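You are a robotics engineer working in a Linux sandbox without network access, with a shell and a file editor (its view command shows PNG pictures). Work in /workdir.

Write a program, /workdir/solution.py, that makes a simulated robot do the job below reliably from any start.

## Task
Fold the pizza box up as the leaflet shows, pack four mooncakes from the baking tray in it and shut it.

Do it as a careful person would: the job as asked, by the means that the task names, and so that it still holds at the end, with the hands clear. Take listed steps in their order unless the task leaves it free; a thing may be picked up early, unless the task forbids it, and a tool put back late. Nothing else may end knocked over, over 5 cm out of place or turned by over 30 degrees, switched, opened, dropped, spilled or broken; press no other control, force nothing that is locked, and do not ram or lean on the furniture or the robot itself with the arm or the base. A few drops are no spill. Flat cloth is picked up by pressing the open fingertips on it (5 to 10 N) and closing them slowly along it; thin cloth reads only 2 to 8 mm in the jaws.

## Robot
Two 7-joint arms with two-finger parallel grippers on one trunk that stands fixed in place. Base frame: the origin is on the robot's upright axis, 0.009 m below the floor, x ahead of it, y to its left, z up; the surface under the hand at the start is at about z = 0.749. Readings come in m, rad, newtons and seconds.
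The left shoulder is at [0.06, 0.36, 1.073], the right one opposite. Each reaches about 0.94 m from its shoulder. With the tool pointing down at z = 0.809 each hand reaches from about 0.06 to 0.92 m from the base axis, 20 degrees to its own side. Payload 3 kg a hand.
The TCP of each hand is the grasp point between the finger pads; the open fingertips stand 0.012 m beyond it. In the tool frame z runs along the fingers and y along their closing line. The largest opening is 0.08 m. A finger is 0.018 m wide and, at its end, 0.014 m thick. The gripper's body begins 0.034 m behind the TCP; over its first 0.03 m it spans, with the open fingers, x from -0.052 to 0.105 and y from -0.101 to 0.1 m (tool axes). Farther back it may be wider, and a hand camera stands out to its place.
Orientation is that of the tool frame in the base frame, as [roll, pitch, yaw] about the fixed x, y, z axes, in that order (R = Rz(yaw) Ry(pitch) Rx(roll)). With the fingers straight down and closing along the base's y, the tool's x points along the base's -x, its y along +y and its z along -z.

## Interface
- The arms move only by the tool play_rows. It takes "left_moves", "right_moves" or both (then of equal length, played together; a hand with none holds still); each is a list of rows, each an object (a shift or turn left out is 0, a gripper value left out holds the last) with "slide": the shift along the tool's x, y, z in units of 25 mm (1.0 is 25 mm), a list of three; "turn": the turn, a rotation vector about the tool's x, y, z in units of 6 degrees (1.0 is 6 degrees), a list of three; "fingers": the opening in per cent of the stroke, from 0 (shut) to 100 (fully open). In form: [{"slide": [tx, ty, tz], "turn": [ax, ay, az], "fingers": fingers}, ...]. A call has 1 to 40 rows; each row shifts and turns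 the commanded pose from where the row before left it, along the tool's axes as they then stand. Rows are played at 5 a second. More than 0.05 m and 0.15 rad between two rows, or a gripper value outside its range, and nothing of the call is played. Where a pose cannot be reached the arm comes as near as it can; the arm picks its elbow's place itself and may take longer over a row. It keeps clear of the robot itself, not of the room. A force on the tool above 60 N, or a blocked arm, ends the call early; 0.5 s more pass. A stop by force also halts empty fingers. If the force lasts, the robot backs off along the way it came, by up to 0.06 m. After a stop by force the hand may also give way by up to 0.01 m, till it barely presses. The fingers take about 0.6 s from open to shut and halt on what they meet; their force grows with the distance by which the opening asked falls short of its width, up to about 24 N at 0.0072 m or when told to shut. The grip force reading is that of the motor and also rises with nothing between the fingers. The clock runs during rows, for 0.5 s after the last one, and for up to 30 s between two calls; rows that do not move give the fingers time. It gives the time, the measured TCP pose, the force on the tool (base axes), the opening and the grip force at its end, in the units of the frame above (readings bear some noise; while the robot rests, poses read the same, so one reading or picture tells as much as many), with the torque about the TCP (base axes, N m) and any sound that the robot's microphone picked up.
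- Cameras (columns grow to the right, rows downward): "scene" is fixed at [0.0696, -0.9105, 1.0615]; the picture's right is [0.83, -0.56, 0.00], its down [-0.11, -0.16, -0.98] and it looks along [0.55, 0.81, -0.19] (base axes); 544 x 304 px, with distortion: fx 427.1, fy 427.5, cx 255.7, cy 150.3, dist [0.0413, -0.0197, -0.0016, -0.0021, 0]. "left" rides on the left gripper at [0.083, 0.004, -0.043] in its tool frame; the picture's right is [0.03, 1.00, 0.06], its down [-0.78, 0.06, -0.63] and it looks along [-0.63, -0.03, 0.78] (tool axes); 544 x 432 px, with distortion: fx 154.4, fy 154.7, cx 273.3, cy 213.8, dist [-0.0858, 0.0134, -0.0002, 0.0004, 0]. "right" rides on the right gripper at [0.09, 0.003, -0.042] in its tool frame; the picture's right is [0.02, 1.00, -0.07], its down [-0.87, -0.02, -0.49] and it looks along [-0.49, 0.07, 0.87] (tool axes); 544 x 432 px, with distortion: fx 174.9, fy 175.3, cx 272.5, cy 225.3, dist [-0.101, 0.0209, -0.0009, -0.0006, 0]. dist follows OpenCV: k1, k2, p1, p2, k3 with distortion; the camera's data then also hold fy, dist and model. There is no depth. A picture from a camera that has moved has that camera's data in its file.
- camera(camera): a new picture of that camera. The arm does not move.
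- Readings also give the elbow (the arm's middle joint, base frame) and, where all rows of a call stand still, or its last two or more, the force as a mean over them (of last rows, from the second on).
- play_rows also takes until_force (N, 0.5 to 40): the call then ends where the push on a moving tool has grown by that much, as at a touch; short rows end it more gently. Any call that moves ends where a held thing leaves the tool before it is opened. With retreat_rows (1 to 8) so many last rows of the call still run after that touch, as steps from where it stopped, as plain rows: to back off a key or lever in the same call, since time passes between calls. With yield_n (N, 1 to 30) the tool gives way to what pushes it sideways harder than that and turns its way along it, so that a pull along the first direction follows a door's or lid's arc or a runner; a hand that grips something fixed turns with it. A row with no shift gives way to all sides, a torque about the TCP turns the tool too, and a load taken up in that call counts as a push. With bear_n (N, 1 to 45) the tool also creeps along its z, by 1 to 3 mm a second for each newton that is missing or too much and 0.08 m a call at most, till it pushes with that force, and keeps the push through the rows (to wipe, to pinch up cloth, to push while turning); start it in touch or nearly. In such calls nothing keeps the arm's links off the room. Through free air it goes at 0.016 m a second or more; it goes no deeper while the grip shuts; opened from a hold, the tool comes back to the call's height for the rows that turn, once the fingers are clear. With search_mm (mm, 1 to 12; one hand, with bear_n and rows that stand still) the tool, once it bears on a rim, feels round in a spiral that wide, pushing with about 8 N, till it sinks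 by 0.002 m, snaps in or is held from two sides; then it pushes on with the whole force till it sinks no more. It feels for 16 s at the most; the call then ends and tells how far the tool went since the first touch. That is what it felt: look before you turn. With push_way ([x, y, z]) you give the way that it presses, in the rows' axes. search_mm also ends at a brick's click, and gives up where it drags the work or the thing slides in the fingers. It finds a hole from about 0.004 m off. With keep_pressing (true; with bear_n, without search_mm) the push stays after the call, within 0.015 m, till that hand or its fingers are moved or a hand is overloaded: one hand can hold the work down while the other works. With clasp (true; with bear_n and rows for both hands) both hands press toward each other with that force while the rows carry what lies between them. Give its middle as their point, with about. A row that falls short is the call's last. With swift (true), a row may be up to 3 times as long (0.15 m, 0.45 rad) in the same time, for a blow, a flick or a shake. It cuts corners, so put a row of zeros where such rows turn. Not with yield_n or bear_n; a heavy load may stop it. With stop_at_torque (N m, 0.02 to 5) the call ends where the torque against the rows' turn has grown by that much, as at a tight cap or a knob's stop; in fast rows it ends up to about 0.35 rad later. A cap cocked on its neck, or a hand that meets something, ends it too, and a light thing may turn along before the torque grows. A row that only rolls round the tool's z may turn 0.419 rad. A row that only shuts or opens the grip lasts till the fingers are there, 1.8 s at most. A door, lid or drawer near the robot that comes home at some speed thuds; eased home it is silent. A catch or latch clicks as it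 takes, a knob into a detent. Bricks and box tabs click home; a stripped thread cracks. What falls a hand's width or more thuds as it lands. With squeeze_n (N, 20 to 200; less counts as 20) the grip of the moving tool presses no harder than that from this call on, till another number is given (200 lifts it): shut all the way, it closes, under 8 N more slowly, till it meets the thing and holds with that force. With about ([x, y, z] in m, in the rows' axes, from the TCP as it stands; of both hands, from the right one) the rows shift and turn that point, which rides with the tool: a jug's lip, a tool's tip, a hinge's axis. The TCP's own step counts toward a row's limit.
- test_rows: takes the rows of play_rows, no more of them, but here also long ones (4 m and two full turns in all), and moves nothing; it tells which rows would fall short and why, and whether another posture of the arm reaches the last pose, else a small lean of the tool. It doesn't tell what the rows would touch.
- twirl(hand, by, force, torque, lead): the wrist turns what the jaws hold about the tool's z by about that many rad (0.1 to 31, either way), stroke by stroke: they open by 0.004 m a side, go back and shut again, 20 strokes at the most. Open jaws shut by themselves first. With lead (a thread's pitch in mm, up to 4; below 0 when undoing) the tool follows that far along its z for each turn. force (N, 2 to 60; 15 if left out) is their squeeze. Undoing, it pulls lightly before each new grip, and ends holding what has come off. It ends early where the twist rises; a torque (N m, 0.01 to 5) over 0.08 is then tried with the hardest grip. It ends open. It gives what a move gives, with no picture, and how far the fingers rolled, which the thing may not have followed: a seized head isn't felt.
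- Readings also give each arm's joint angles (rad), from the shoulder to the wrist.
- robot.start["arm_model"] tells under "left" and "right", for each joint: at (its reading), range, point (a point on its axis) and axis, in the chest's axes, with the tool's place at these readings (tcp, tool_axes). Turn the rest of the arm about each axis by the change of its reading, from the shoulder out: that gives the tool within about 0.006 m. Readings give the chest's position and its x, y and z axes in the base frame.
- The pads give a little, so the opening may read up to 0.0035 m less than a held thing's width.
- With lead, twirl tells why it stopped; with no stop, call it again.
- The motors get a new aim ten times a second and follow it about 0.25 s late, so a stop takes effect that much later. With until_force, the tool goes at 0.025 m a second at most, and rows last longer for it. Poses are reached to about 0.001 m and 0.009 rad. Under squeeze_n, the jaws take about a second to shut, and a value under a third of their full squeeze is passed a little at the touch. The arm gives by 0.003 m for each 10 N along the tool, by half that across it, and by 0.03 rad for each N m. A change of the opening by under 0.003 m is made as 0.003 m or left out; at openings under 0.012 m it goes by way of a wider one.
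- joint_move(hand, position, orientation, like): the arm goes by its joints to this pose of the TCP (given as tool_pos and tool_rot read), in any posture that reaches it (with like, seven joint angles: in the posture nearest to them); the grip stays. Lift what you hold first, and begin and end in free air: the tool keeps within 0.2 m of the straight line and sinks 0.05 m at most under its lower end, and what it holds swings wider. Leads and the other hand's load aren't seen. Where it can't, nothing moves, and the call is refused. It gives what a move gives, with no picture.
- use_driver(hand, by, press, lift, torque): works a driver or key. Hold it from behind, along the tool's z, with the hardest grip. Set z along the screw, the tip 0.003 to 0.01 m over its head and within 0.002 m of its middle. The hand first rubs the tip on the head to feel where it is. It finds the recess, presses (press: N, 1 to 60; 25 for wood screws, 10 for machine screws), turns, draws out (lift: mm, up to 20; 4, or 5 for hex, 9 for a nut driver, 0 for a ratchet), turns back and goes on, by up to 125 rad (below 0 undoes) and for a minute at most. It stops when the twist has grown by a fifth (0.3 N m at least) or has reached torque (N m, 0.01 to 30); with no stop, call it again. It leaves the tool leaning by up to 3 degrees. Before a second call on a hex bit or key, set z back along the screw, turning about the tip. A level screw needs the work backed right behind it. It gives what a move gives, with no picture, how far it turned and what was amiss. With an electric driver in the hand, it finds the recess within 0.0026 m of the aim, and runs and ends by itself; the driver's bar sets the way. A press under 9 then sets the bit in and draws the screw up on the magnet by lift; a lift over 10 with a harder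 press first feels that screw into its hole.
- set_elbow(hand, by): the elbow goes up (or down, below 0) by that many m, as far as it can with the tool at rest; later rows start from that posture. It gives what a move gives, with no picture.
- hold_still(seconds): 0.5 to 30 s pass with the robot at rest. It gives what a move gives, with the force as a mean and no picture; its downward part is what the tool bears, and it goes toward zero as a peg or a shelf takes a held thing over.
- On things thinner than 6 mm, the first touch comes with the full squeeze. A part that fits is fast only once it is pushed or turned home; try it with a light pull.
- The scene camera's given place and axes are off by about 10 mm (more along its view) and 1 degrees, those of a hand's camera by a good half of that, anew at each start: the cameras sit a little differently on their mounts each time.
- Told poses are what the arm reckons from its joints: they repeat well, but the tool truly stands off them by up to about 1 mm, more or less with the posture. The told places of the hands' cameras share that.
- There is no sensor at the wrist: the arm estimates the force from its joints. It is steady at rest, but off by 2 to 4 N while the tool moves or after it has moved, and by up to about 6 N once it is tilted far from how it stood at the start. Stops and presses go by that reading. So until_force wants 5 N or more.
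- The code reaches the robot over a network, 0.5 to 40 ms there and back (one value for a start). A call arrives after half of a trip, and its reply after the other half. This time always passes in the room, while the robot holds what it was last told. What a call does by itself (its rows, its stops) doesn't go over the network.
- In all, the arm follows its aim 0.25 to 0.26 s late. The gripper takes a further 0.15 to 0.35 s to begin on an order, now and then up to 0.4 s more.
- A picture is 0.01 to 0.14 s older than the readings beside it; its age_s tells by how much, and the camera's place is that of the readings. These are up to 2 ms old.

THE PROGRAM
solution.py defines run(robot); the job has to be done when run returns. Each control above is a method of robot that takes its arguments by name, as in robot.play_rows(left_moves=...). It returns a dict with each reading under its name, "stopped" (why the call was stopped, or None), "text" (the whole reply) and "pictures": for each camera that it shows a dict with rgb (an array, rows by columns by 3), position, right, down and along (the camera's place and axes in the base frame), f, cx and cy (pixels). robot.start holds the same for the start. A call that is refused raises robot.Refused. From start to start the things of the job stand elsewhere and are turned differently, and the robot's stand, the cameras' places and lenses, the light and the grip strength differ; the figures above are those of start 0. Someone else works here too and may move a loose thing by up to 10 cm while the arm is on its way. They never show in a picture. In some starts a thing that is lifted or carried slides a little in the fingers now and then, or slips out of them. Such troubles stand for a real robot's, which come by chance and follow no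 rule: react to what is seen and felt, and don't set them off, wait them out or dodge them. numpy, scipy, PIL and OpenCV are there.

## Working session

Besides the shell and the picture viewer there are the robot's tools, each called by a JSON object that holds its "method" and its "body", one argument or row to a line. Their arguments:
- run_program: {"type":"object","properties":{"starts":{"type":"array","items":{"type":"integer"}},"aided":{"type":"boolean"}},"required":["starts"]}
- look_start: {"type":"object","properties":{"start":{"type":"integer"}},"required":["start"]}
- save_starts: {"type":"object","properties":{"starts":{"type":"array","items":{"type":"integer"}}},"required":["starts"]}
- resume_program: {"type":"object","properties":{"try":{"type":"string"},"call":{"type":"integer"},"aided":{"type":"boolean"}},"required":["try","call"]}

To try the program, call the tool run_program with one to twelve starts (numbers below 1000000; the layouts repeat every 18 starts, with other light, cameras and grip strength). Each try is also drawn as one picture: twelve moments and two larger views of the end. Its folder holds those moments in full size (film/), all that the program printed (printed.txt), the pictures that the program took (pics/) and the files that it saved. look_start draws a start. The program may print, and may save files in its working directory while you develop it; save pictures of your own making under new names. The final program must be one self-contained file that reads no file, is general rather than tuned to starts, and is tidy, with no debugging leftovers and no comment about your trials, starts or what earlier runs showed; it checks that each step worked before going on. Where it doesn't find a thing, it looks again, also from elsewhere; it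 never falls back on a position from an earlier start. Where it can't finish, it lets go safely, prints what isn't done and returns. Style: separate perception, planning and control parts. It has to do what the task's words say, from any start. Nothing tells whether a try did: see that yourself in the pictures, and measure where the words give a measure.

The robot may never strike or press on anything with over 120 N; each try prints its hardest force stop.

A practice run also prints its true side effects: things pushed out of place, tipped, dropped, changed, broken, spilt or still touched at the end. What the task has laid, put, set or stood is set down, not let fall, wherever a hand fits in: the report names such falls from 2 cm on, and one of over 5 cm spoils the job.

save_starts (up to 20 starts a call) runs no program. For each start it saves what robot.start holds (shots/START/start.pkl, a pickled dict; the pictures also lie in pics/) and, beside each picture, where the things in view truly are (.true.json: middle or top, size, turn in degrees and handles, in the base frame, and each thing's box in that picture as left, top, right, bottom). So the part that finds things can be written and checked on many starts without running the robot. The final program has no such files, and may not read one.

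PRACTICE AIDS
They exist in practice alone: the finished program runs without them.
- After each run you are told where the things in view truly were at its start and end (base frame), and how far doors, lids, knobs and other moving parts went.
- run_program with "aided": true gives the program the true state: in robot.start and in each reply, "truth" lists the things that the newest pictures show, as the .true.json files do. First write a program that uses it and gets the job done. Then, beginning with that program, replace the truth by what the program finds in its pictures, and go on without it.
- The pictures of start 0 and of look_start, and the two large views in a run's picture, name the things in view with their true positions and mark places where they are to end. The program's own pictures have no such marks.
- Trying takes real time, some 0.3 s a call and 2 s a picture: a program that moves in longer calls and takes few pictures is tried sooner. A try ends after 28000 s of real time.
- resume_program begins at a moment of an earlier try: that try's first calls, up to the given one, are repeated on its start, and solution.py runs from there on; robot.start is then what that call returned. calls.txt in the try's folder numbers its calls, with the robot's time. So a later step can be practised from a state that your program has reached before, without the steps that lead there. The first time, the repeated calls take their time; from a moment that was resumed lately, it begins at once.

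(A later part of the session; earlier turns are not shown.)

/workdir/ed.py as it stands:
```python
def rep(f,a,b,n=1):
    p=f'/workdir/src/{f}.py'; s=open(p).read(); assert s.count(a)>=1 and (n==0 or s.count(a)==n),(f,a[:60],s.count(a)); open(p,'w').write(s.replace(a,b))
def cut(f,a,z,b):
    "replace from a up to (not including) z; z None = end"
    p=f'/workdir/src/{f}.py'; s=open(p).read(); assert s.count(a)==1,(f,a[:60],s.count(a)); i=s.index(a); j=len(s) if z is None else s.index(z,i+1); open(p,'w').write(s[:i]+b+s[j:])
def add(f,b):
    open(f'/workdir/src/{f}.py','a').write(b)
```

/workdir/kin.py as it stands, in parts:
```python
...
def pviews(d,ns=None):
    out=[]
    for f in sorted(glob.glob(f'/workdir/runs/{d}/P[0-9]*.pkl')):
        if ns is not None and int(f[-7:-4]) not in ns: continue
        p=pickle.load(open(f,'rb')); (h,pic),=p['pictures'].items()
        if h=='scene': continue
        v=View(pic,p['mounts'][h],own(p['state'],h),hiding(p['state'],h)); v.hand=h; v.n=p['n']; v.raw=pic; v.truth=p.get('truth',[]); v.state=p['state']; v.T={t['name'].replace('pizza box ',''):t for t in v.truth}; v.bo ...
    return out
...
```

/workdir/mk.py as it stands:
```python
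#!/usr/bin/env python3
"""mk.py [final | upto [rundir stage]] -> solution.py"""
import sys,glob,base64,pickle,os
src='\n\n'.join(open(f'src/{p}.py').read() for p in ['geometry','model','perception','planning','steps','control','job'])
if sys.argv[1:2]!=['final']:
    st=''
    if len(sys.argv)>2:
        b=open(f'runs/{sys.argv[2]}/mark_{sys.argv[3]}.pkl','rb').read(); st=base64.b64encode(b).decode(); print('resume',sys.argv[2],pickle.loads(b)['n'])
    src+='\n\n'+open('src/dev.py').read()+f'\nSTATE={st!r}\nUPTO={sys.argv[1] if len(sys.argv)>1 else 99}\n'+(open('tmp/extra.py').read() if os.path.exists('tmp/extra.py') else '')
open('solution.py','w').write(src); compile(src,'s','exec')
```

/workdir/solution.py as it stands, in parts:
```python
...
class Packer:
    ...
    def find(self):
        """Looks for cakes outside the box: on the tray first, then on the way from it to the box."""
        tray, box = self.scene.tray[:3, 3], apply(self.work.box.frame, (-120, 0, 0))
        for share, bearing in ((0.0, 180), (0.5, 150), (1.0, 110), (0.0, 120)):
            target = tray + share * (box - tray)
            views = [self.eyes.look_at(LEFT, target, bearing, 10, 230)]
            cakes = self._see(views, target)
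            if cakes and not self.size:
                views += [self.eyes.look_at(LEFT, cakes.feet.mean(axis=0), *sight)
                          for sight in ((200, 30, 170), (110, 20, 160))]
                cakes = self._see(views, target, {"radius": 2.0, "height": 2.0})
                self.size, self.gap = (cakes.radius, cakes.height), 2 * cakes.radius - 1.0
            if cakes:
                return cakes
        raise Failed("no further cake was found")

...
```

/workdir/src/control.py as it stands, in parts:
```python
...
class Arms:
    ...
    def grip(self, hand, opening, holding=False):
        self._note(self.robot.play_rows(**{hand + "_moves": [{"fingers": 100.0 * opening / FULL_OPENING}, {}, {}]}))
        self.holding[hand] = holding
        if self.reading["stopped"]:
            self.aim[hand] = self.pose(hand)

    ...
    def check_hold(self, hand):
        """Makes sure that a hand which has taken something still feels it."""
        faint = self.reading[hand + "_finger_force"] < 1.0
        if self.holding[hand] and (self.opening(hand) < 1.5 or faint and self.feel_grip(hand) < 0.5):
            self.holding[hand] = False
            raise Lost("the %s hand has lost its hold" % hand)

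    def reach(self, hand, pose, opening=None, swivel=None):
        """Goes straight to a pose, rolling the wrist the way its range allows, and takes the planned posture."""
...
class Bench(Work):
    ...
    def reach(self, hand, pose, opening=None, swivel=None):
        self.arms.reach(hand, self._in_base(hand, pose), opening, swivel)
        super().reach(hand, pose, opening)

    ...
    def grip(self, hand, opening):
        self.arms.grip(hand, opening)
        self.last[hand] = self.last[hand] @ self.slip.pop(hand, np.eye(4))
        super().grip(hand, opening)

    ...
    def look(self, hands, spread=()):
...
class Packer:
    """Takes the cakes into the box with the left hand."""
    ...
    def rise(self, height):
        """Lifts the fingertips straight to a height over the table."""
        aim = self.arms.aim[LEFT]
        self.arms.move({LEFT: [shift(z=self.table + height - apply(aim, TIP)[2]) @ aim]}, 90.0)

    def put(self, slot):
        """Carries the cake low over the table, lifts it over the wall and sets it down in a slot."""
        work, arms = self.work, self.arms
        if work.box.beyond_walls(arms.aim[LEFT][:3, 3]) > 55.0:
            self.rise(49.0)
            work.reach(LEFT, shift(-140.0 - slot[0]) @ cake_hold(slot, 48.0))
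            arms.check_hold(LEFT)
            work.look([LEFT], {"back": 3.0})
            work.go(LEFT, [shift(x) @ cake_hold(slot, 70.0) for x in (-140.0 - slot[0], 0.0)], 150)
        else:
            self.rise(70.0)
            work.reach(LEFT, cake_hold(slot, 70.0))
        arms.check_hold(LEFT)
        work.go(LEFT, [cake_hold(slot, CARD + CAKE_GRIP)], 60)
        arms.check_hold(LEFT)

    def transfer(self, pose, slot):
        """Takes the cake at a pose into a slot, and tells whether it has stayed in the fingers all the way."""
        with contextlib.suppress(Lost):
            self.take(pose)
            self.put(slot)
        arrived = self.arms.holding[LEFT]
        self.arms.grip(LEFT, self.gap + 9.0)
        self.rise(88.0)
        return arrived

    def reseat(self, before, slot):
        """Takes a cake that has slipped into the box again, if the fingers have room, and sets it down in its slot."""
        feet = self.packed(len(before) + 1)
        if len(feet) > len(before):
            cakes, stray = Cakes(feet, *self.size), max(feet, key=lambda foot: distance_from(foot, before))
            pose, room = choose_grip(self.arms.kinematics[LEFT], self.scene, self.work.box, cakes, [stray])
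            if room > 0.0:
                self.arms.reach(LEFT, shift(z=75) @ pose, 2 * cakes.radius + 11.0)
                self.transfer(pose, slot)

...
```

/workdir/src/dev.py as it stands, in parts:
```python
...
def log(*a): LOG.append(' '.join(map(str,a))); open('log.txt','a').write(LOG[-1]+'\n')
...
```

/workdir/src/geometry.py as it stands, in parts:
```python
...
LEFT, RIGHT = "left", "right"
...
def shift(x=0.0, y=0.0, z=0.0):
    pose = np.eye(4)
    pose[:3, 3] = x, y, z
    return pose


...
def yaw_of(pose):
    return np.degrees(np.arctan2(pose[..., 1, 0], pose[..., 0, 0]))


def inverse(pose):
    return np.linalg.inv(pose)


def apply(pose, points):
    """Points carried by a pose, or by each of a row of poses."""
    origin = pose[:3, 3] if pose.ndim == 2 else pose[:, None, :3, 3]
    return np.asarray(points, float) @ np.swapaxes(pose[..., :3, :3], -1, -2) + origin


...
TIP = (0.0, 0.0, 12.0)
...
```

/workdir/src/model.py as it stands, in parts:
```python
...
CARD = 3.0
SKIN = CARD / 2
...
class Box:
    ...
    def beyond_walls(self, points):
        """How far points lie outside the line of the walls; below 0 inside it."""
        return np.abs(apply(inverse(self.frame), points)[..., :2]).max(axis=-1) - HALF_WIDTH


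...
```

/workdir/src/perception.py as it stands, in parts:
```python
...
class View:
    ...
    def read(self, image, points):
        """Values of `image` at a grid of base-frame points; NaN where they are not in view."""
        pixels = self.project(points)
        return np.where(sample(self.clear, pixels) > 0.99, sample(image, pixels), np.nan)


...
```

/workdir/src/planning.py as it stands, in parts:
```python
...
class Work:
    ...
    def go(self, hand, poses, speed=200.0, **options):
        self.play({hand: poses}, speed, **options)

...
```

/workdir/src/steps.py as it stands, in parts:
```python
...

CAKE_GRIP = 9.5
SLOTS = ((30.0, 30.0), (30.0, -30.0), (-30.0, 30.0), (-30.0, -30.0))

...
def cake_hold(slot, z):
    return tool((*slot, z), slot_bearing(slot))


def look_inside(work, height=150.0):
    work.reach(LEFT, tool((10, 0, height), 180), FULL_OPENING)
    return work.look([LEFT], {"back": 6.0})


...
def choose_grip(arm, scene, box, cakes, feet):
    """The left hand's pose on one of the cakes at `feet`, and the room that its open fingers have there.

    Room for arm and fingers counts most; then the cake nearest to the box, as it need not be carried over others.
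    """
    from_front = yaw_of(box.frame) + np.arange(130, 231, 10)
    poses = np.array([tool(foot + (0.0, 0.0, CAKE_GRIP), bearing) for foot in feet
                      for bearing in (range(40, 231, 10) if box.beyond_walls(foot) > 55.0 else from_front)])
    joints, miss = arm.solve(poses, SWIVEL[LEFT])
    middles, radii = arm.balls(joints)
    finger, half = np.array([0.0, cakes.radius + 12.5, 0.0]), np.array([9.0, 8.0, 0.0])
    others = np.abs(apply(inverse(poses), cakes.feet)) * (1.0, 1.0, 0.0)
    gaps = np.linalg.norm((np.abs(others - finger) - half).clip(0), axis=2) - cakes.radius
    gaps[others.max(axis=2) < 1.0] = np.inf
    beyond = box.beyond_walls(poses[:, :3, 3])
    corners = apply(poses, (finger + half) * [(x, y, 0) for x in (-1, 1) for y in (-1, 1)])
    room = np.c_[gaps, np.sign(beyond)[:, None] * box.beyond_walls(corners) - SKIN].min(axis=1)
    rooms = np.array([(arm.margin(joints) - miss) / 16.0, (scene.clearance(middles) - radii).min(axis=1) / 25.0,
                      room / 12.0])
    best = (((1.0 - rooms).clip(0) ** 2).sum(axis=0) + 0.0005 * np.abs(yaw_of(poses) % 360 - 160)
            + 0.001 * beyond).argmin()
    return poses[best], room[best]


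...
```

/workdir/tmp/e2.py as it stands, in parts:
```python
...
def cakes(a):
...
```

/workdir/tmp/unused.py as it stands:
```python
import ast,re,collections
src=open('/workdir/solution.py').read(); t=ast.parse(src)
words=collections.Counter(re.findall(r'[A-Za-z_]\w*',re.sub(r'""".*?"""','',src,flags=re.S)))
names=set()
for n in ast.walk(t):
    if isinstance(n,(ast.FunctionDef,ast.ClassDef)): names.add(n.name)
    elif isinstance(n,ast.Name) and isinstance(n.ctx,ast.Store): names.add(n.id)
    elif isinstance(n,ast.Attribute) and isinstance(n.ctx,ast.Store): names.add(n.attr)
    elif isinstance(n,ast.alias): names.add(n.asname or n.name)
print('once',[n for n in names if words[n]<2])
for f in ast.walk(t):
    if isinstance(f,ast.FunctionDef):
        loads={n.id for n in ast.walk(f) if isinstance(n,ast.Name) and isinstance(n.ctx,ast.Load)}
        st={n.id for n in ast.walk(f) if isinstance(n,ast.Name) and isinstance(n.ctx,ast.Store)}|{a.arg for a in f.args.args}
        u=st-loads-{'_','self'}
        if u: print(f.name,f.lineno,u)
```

{"method": "resume_program", "body": {
  "try": "108_start212",
  "call": 279,
  "aided": true
}}

```text
start 212: the program ran to its end; ended at 825 s after 235 calls; force stops 0; side effects: mooncake was dropped, not set down; mooncake was let fall 6 cm into its place; picture: runs/113_start212/film.png
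truly, at the start (base frame, m): pizza box middle [0.641, -0.21, 0.741], turned 149.0 degrees; mooncake middle [0.538, 0.224, 0.755], turned -105.0 degrees; pizza box inside top [0.64, -0.212, 0.743], turned 149.0 degrees; mooncake middle [0.621, 0.114, 0.755], turned -56.0 degrees; mooncake middle [0.654, 0.172, 0.755], turned 60.0 degrees; mooncake middle [0.545, 0.114, 0.755], turned -53.0 degrees; pizza box back wall middle [0.584, -0.305, 0.741], turned to -0.0 degrees (shut 90.0, open 0.0); pizza box right back ear middle [0.494, -0.25, 0.741], turned to 0.0 degrees (shut 90.0, open 0.0); pizza box right side middle [0.55, -0.156, 0.741], turned to 0.0 degrees (shut 90.0, open 0.0); pizza box left back ear middle [0.674, -0.359, 0.741], turned to 0.0 degrees (shut 90.0, open 0.0); pizza box lid middle [0.529, -0.396, 0.741], turned to 0.0 degrees (shut 90.0, open 0.0); pizza box left side middle [0.731, -0.265, 0.741], turned to 0.0 degrees (shut 90.0, open 0.0); pizza box right lid wing middle [0.446, -0.349, 0.741], turned to 0.0 degrees (shut 90.0, open 0.0); pizza box front wall middle [0.698, -0.116, 0.741], turned to -0.0 degrees (shut 90.0, open 0.0); pizza box left lid wing middle [0.609, -0.448, 0.741], turned to 0.0 degrees (shut 90.0, open 0.0); baking tray middle [0.589, 0.157, 0.745], turned -106.0 degrees
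truly, at the end (base frame, m): pizza box middle [0.56, -0.172, 0.741], turned -169.0 degrees; pizza box wall top middle [0.545, -0.09, 0.789], turned to 89.6 degrees (shut 90.0, open 0.0); pizza box lid middle [0.561, -0.179, 0.787], turned to 93.9 degrees (shut 90.0, open 0.0); pizza box right lid wing middle [0.486, -0.191, 0.769], turned to 94.4 degrees (shut 90.0, open 0.0); pizza box lid flap middle [0.546, -0.098, 0.766], turned to 85.8 degrees (shut 90.0, open 0.0); pizza box right side middle [0.48, -0.187, 0.765], turned to 90.7 degrees (shut 90.0, open 0.0); pizza box inner wall middle [0.545, -0.094, 0.765], turned to 89.5 degrees (shut 90.0, open 0.0); pizza box front wall middle [0.544, -0.087, 0.765], turned to 89.4 degrees (shut 90.0, open 0.0); pizza box back wall middle [0.576, -0.259, 0.765], turned to 87.5 degrees (shut 90.0, open 0.0); pizza box left lid wing middle [0.635, -0.163, 0.768], turned to 93.4 degrees (shut 90.0, open 0.0); pizza box left side middle [0.64, -0.157, 0.765], turned to 89.4 degrees (shut 90.0, open 0.0); baking tray middle [0.589, 0.157, 0.745], turned -106.0 degrees
truly, parts that move: pizza box back wall turns from 90 (shut) to 0 (open) degrees: -0 at the start, -0.3 to 90.5 on the way, 87.5 at the end; pizza box right back ear turns from 90 (shut) to 0 (open) degrees: 0 at the start, -4.6 to 156.3 on the way, 89.5 at the end; pizza box right side turns from 90 (shut) to 0 (open) degrees: 0 at the start, 0 to 138.2 on the way, 90.7 at the end; pizza box left back ear turns from 90 (shut) to 0 (open) degrees: 0 at the start, 0 to 156.3 on the way, 89.4 at the end; pizza box lid turns from 90 (shut) to 0 (open) degrees: 0 at the start, -5.3 to 93.9 on the way, 93.9 at the end; pizza box left side turns from 90 (shut) to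 0 (open) degrees: 0 at the start, 0 to 98.7 on the way, 89.4 at the end; pizza box right lid wing turns from 90 (shut) to 0 (open) degrees: 0 at the start, 0 to 159.2 on the way, 94.4 at the end; pizza box front wall turns from 90 (shut) to 0 (open) degrees: -0 at the start, -0 to 90.6 on the way, 89.4 at the end
done 514 LOOK 0.99 #-0,0,1 y0 BW=86(88) LID=93(94)
```

```bash
cd /workdir && grep "GRIP\|SLIPPED\|PACKED\|FAILED\|CAKES" runs/113_*/log.txt | sed 's/D.* err/err/' | cut -c1-100
```

```text
PACKED
288 CAKES 0.75 err 1.5 1.4 1.6 0.7
294 CAKES 0.78 err 0.5 0.6 1.5 0.7
GRIP [-288.4   37.9   25.5] yaw -121 room 37.7
298 CAKES 0.59 err 0.5 1.3 3.4
SLIPPED (0, 70)
PACKED [-0.7 29. ]
GRIP [-0.7 29.  24.5] yaw -130 room 14.8
PACKED [30.9 30.6]
340 CAKES 0.77 err 0.5 0.2 0.8
GRIP [-274.5  114.1   25.5] yaw -81 room 16.7
343 CAKES 0.69 err 1.4 0.9
SLIPPED (-45, 70)
PACKED [-43.2 -32. ] [30.6 30.7]
GRIP [-43.2 -32.   24.5] yaw -150 room 3.9
PACKED [ 28.7 -22.8] [31.3 31.9]
387 CAKES 0.74 err 0.3 0.9
GRIP [-320.2  167.4   25.5] yaw -122 room 94.7
390 CAKES 0.74 err 0.3 0.9
SLIPPED (-122, 70)
PACKED [ 29.4 -23.3] [31.9 31.9]
PACKED [ 28.9 -23.1] [31.7 32.2]
421 CAKES 0.43 err 1.3
GRIP [-396.6   65.1   25.5] yaw -122 room 269.9
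425 CAKES 0.71 err 1.0
SLIPPED (-48, 70)
PACKED [-46.9  30.7] [ 28.9 -23.3] [32.1 32.2]
GRIP [-46.9  30.7  24.5] yaw 180 room 3.6
PACKED [-28.6  26.6] [ 29.7 -24.5] [32.  31.4]
467 CAKES None [0.051, 0.051, 0.023] 4 scores 0.57 0.45 0.36 0.33 0.22 err
470 CAKES 0.63 err 1.0
GRIP [-120.8   21.9   21.5] yaw -160 room 13.6
473 CAKES 0.61 err 0.6
PACKED [-28.6  26.2] [-28.7 -30.6] [ 29.4 -24.9] [31.8 31.8]
```

```bash
cd /workdir && sed -n '/SLIPPED (-45/,/387 CAKES/p' runs/113_start212/log.txt | sed 's/[A-Z]*~-\?[0-9]* \?//g; s/ t0 .*//' | cut -c1-110; cat > tmp/q.py <<'E'
from kin import *
L=open('runs/113_start212/log.txt').read().split('\n')
ns=[int(L[i-1].split()[0]) for i,l in enumerate(L) if l.startswith('PACKED [')]
for v in pviews('113_start212',ns):
    print(v.n,*['%s t%s'%(apply(inverse(v.box.frame),np.array(t['centre'])*1000).round(),t['tilt']) for t in v.truth if t['name']=='mooncake' and t['centre'][1]<0.05])
E
./q -W ignore tmp/q.py
```

```text
SLIPPED (-45, 70)
361 l -45,-30,70 e -0.1,-0.4,-0.3 F -1,-1,-2 w58 #1,1,1 y-0
362 l -45,-30,88 e -0.4,-0.1,-0.4 F -0,-0,-1 w58 #1,1,1 y-0
363 l 10,-0,150 e 0.3,-0.4,-0.4 F -1,1,-1 w80 #1,1,1 y-0
364 LOOK 0.97 #1,1,1 y-0 BW=38(39)
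PACKED [-43.2 -32. ] [30.6 30.7]
GRIP [-43.2 -32.   24.5] yaw -150 room 3.9
365 l -43,-33,88 e 0.2,-0.5,0.3 F 0,0,-1 w62 #1,1,1 y-0
367 l -43,-32,12 e -0.0,0.0,-0.4 F -0,1,-1 w62 #-1,-6,1 y2
368 l -43,-32,12 e 0.1,0.0,-0.3 F -0,1,-1 w58 #-1,-6,1 y2
369 l -43,-32,12 e 0.1,0.0,-0.3 F -1,1,-1 w62 #-1,-6,1 y2
370 l -43,-32,12 e -0.0,0.0,-0.1 F -1,1,-1 w50.5/2.0 #-1,-5,1 y1
375 l -43,-32,70 e -0.2,-0.0,-0.1 F -0,1,-2 w50.5/1.9 #-1,-5,1 y1
376 l 30,-30,70 e 0.0,-0.3,-0.7 F -2,0,-1 w50.5/2.0 #-1,-5,1 y1
378 l 30,-30,13 e 0.1,-0.3,0.6 F -1,0,-0 w50.5/1.8 #-1,-5,1 y1
379 l 30,-30,13 e 0.0,-0.3,0.3 F -1,-0,0 w58 #-1,-5,1 y1
380 l 30,-31,88 e -0.3,-0.5,-0.2 F -0,-1,-2 w58 #-1,-5,1 y1
381 l 10,-0,150 e 0.1,-0.2,-0.1 F -1,0,-1 w80 #-1,-5,1 y1
383 LOOK 0.98 #1,1,1 y0 BW=38(38)
PACKED [ 28.7 -22.8] [31.3 31.9]
384 l -312,132,153 e 0.2,-0.4,0.3 F -2,0,-1 w80 #1,1,1 y0
386 POSTURE left 0.43 -> 0.01 lag 0.4
387 CAKES 0.74 D50.6 h18.8 [0.051, 0.051, 0.023] 4 scores 0.78 0.72 0.48 0.39 0.23 err 0.3 0.9
320 [ 1. 30. 14.] t0
337 [31. 30. 14.] t0
364 [31. 30. 14.] t0 [-44. -31.  14.] t0
383 [29. 27. 14.] t0 [ 28. -28.  14.] t0
413 [31. 32. 14.] t0 [ 30. -23.  14.] t0 [-122.   29.   11.] t0
417 [31. 32. 14.] t0 [ 30. -23.  14.] t0 [-122.   29.   11.] t0
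447 [32. 31. 14.] t0 [ 30. -23.  14.] t0 [-122.   29.   11.] t0 [-48.  30.  14.] t0
463 [32. 35. 14.] t0 [ 28. -20.  14.] t0 [-122.   29.   11.] t0 [-31.  31.  14.] t0
489 [32. 31. 14.] t0 [ 29. -23.  14.] t0 [-30. -29.  14.] t0 [-31.  26.  14.] t0
```

```bash
cd /workdir && cat > tmp/e.py <<'E'
from ed import *
cut('control','''        if work.box.beyond_walls(arms.aim[LEFT][:3, 3]) > 55.0:''','''    def transfer(''','''        start, *way = way_in(slot, work.box.beyond_walls(arms.aim[LEFT][:3, 3]))
        self.rise(apply(start, TIP)[2])
        work.reach(LEFT, start)
        arms.check_hold(LEFT)
        if way:
            work.look([LEFT], {"back": 3.0})
            work.go(LEFT, way, 150)
            arms.check_hold(LEFT)
        work.go(LEFT, [cake_hold(slot, CARD + CAKE_GRIP)], 60)
        arms.check_hold(LEFT)

''')
rep('steps','''def look_inside(''','''def way_in(slot, beyond):
    """Poses that bring a cake over its slot from `beyond` the walls, nowhere higher than it needs to be."""
    stations = [(-140.0, 49.0), (-122.0, 70.0), (-47.0, 70.0), (-35.0, 58.0), (slot[0], 58.0)]
    first = 0 if beyond > BY_THE_WALL else 1 if beyond > 0.0 else -1
    return [shift(x - slot[0]) @ cake_hold(slot, z) for x, z in stations[first:]]


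def look_inside(''')
rep('steps','CAKE_GRIP = 9.5\n','CAKE_GRIP, BY_THE_WALL = 9.5, 55.0\n')
rep('steps','box.beyond_walls(foot) > 55.0','box.beyond_walls(foot) > BY_THE_WALL')
rep('steps','''    corners = apply(poses, (finger + half) * [(x, y, 0) for x in (-1, 1) for y in (-1, 1)])
    room = np.c_[gaps, np.sign(beyond)[:, None] * box.beyond_walls(corners) - SKIN].min(axis=1)''','''    knuckles = apply(poses, [(x, side * (cakes.radius + 30.0), 0.0) for x in (-10.0, 10.0) for side in (-1, 1)])
    room = np.c_[gaps, np.sign(beyond)[:, None] * box.beyond_walls(knuckles) - SKIN].min(axis=1)''')
rep('control','if room > 0.0:','if room > -4.0:')
E
./q tmp/e.py; cat > tmp/extra.py <<'E'
SLIPS=[(-5,58),None,(-33,58),None,(-118,70),(-200,49),None,None]
_put=Packer.put
def put(p,slot):
    s=SLIPS.pop(0) if SLIPS else None
    if not s: return _put(p,slot)
    w=p.work; p.rise(49.0); way=way_in(slot,99); w.reach(LEFT,way[0])
    w.go(LEFT,[q for q in way if q[0,3]<s[0]]+[shift(s[0]-slot[0])@cake_hold(slot,s[1])],150)
    p.arms.grip(LEFT,p.gap+4,holding=True); log('SLIPPED',s); p.arms.check_hold(LEFT)
Packer.put=put
_cg=choose_grip
def choose_grip(a,s,b,c,f):
    r=_cg(a,s,b,c,f); log('GRIP',apply(inverse(b.frame),r[0][:3,3]),'yaw %.0f room %.1f'%(yaw_of(inverse(b.frame)@r[0]),r[1])); return r
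E
./mk.py 99 108_start211 12
```

```text
resume 108_start211 301
```

{"method": "resume_program", "body": {
  "try": "108_start211",
  "call": 301,
  "aided": true
}}

```text
start 211: the program ran to its end; ended at 886 s after 265 calls; force stops 0; side effects: none; picture: runs/114_start211/film.png
truly, at the start (base frame, m): pizza box middle [0.489, -0.173, 0.746], turned 174.0 degrees; mooncake middle [0.572, 0.177, 0.759], turned -54.0 degrees; pizza box inside top [0.488, -0.175, 0.747], turned 174.0 degrees; mooncake middle [0.525, 0.083, 0.759], turned -26.0 degrees; mooncake middle [0.614, 0.039, 0.759], turned -72.0 degrees; mooncake middle [0.623, 0.116, 0.759], turned -98.0 degrees; baking tray middle [0.586, 0.112, 0.751], turned -20.0 degrees; pizza box left side middle [0.594, -0.185, 0.746], turned to 0.0 degrees (shut 90.0, open 0.0); pizza box inner wall middle [0.507, -0.009, 0.746], turned to 0.0 degrees (shut 90.0, open 0.0); pizza box back wall middle [0.476, -0.283, 0.746], turned to -0.0 degrees (shut 90.0, open 0.0); pizza box left back ear middle [0.581, -0.294, 0.746], turned to 0.0 degrees (shut 90.0, open 0.0); pizza box wall top middle [0.504, -0.036, 0.746], turned to -0.0 degrees (shut 90.0, open 0.0); pizza box front wall middle [0.501, -0.063, 0.746], turned to -0.0 degrees (shut 90.0, open 0.0); pizza box left front ear middle [0.606, -0.073, 0.746], turned to -0.0 degrees (shut 90.0, open 0.0); pizza box right side middle [0.384, -0.161, 0.746], turned to 0.0 degrees (shut 90.0, open 0.0); pizza box right front ear middle [0.396, -0.05, 0.746], turned to -0.0 degrees (shut 90.0, open 0.0)
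truly, at the end (base frame, m): pizza box wall top middle [0.47, -0.152, 0.794], turned to 88.4 degrees (shut 90.0, open 0.0); pizza box lid middle [0.486, -0.241, 0.792], turned to 92.7 degrees (shut 90.0, open 0.0); pizza box right lid wing middle [0.412, -0.251, 0.774], turned to 96.6 degrees (shut 90.0, open 0.0); pizza box right side middle [0.405, -0.249, 0.77], turned to 90.6 degrees (shut 90.0, open 0.0); pizza box lid flap middle [0.471, -0.16, 0.771], turned to 87.1 degrees (shut 90.0, open 0.0); pizza box front wall middle [0.469, -0.149, 0.77], turned to 89.4 degrees (shut 90.0, open 0.0); pizza box back wall middle [0.501, -0.32, 0.77], turned to 88.4 degrees (shut 90.0, open 0.0); pizza box left side middle [0.566, -0.219, 0.77], turned to 89.3 degrees (shut 90.0, open 0.0); box leaflet middle [0.848, -0.337, 0.877], turned -111.0 degrees; baking tray middle [0.586, 0.112, 0.751], turned -20.0 degrees
truly, parts that move: pizza box left side turns from 90 (shut) to 0 (open) degrees: 0 at the start, 0 to 98.3 on the way, 89.3 at the end; pizza box inner wall turns from 90 (shut) to 0 (open) degrees: 0 at the start, 0 to 110.3 on the way, 90.7 at the end; pizza box back wall turns from 90 (shut) to 0 (open) degrees: -0 at the start, -0.3 to 90.5 on the way, 88.4 at the end; pizza box left back ear turns from 90 (shut) to 0 (open) degrees: 0 at the start, 0 to 158 on the way, 89.5 at the end; pizza box wall top turns from 90 (shut) to 0 (open) degrees: -0 at the start, -0 to 91.5 on the way, 88.4 at the end; pizza box front wall turns from 90 (shut) to 0 (open) degrees: -0 at the start, -0 to 90.7 on the way, 89.4 at the end; pizza box left front ear turns from 90 (shut) to 0 (open) degrees: -0 at the start, -0 to 140.7 on the way, 89.6 at the end; pizza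 box right side turns from 90 (shut) to 0 (open) degrees: 0 at the start, 0 to 139.8 on the way, 90.6 at the end
done 566 LOOK 1.00 #-1,-0,1 y0 BW=87(88) LID=93(93)
```

```bash
cd /workdir && grep "GRIP\|SLIPPED\|PACKED\|FAILED" runs/114_*/log.txt | cut -c1-100; sed -n '/== 12/,/== 13/p' runs/114_*/log.txt | grep -o "LOOK [0-9.]* #[-0-9,]*" | sed 's/LOOK //' | tr '\n' ';';  sed -n '/== 12/,/== 13/p' runs/114_*/log.txt | grep -o "#[-0-9,]*" | sed 's/-0/0/g' | uniq | tr '\n' ' '
```

```text
PACKED
GRIP [-247.1  177.5   25.5] yaw -131 room 11.7
SLIPPED (-5, 58)
PACKED [-10.4  34.6]
GRIP [-10.4  34.6  24.5] yaw -130 room 3.4
PACKED [30.2 30.6]
GRIP [-308.5   97.7   25.5] yaw -121 room 36.1
SLIPPED (-33, 58)
PACKED [-33.  -29.1] [30.6 30.6]
GRIP [-33.  -29.1  24.5] yaw -140 room 3.5
PACKED [ 29.2 -29.4] [30.2 30.7]
GRIP [-321.8  200.    25.5] yaw -121 room 36.4
SLIPPED (-118, 70)
PACKED [ 29.1 -29. ] [29.9 30.5]
PACKED [ 28.9 -29.4] [30.1 30.4]
GRIP [-391.6  161.1   25.5] yaw -121 room 257.3
SLIPPED (-200, 49)
PACKED [ 28.6 -29.5] [29.8 30.7]
PACKED [ 28.9 -29.1] [29.8 30.6]
GRIP [-200.7   30.2   21.5] yaw -121 room 66.3
PACKED [-28.7  28. ] [ 29.  -29.1] [30.4 30.4]
GRIP [-117.5   30.4   21.5] yaw -170 room 15.2
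GRIP [-160.8   83.3   21.5] yaw -121 room 26.4
PACKED [-29.3 -30.4] [-28.7  28.7] [ 29.5 -29.1] [30.7 30.4]
0.98 #1,-1,1;0.98 #1,-1,1;0.98 #1,-1,1;0.97 #0,-1,1;0.96 #1,-1,1;0.96 #0,-1,1;0.87 #1,-1,1;0.96 #1,-1,1;0.87 #1,-1,1;0.95 #1,-1,1;0.86 #1,-1,1;0.95 #1,-1,1;0.90 #1,-1,1;0.90 #-1,0,1;0.94 #1,-1,1;0.99 #1,-1,1;0.97 #1,-1,1;#1,0,1 #1,-1,1 #0,-1,1 #1,-1,1 #0,-1,1 #1,-1,1 #-1,0,1 #1,-1,1 
```

```bash
cd /workdir && sed -n '/GRIP \[-117.5/,/GRIP \[-160/p' runs/114_start211/log.txt | sed 's/[A-Z]*~-\?[0-9]* \?//g; s/ t0 .*//' | cut -c1-110; mv tmp/extra.py tmp/extra_slips.py; ./mk.py final && python3 tmp/unused.py | head -3; awk 'length>120' solution.py; grep -n "SLIPS\|log(" solution.py | grep -v np.log; rm -rf old/src_115; cp -r src old/src_115; sed -n '/^class Packer/,/^# ---/p' solution.py | sed -n '/def take/,$p'; sed -n '/    def move/,/def grip/p' src/control.py
```

```text
GRIP [-117.5   30.4   21.5] yaw -170 room 15.2
511 l -118,30,84 e -0.3,-0.5,-0.5 F -1,1,-2 w58 #1,-1,1 y0
513 l -117,30,46 e 0.0,-0.5,0.6 F -1,0,-1 w58 #1,-1,1 y0
514 CAKES 0.88 D47.2 h18.7 [0.048, 0.048, 0.021] 4 scores 0.76 0.53 0.27 0.26 0.26 err 6.0
515 l -118,30,109 e -0.2,0.1,-0.2 F -0,1,-3 w58 #1,-1,1 y0
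516 l -307,187,142 e -0.3,-0.0,-0.2 F 0,0,-2 w80 #1,-1,1 y0
518 CAKES 0.96 D47.2 h18.7 [0.048, 0.048, 0.021] 4 scores 0.72 0.19 0.19 0.12 0.12 err 0.6
GRIP [-160.8   83.3   21.5] yaw -121 room 26.4
once ['run']
play 710 {'speed', 'spin'}
reach 726 {'swivel'}
    def take(self, pose):
        """Grips a cake no harder than needed: the gap is narrowed from try to try until the fingers feel it."""
        arms = self.arms
        arms.move({LEFT: [shift(z=20) @ pose, pose]}, 60.0)
        for gap in self.gap - np.arange(5):
            arms.grip_softly(LEFT, gap)
            force = arms.feel_grip(LEFT)
            if force > 1.5:
                self.gap, arms.holding[LEFT] = gap + (force > 4.0), True
                return
            arms.grip(LEFT, self.gap + 12.0)
        raise Lost("the fingers do not feel the cake")

    def rise(self, height):
        """Lifts the fingertips straight to a height over the table."""
        aim = self.arms.aim[LEFT]
        self.arms.move({LEFT: [shift(z=self.table + height - apply(aim, TIP)[2]) @ aim]}, 90.0)

    def put(self, slot):
        """Carries the cake low over the table, lifts it over the wall and sets it down in a slot."""
        work, arms = self.work, self.arms
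        start, *way = way_in(slot, work.box.beyond_walls(arms.aim[LEFT][:3, 3]))
        self.rise(apply(start, TIP)[2])
        work.reach(LEFT, start)
        arms.check_hold(LEFT)
        if way:
            work.look([LEFT], {"back": 3.0})
            work.go(LEFT, way, 150)
            arms.check_hold(LEFT)
        work.go(LEFT, [cake_hold(slot, CARD + CAKE_GRIP)], 60)
        arms.check_hold(LEFT)

    def transfer(self, pose, slot):
        """Takes the cake at a pose into a slot, and tells whether it has stayed in the fingers all the way."""
        with contextlib.suppress(Lost):
            self.take(pose)
            self.put(slot)
        arrived = self.arms.holding[LEFT]
        self.arms.grip(LEFT, self.gap + 9.0)
        self.rise(88.0)
        return arrived

    def reseat(self, before, slot):
        """Takes a cake that has slipped into the box again, if the fingers have room, and sets it down in its slot."""
        feet = self.packed(len(before) + 1)
        if len(feet) > len(before):
            cakes, stray = Cakes(feet, *self.size), max(feet, key=lambda foot: distance_from(foot, before))
            pose, room = choose_grip(self.arms.kinematics[LEFT], self.scene, self.work.box, cakes, [stray])
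            if room > -4.0:
                self.arms.reach(LEFT, shift(z=75) @ pose, 2 * cakes.radius + 11.0)
                self.transfer(pose, slot)

    def pack(self):
        packed = self.packed(0)
        for _ in range(2 * len(SLOTS)):
            slot = free_slot(self.work.box, packed)
            if not self.transfer(self.approach(self.find()), slot):
                self.reseat(packed, slot)
            packed = self.packed(len(packed) + 1)
            if len(packed) >= len(SLOTS):
                return
        raise Failed("not all cakes have come into the box")


# ---------------------------------------------------------------------------
    def move(self, paths, speed=200.0, spin=40.0, opening=None, **options):
        """Moves the hands along {hand: [poses]} at `speed` mm/s and `spin` degrees/s at most."""
        while any(paths.values()):
            steps = cut_paths(self.aim, paths, speed / ROWS_A_SECOND, spin / ROWS_A_SECOND)
            rows = {hand + "_moves": self._rows(hand, poses[:ROWS_A_CALL]) for hand, poses in steps.items()}
            if opening is not None:
                for moves in rows.values():
                    moves[0]["fingers"] = 100.0 * opening / FULL_OPENING
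            self._note(self.robot.play_rows(**rows, **options))
            short = self.reading["stopped"] or ("out of reach" in self.reading["text"] and "out of reach")
            for hand, poses in steps.items():
                self.aim[hand] = self.pose(hand) if short else poses[:ROWS_A_CALL][-1]
            parted = short and re.search(r"row (\d+) \((\w+) hand\): the held thing left", short)
            if parted:
                self.check_hold(parted[2])
            elif short:
                raise Stopped("a move ended early (%s)" % short)
            paths = {hand: poses[int(parted[1]) - 1 if parted else ROWS_A_CALL:] for hand, poses in steps.items()}

    def grip(self, hand, opening, holding=False):
```

```bash
cd /workdir && cat > tmp/e.py <<'E'
from ed import *
rep('control','2 * cakes.radius - 1.0','2 * cakes.radius')
rep('control','self.gap - np.arange(5)','self.gap - np.arange(6)')
E
./q tmp/e.py && ./mk.py final && grep -n "self.gap - np\|self.size, self.gap" solution.py && cp src/* old/src_115/
```

```text
1733:                self.size, self.gap = (cakes.radius, cakes.height), 2 * cakes.radius
1761:        for gap in self.gap - np.arange(6):
```

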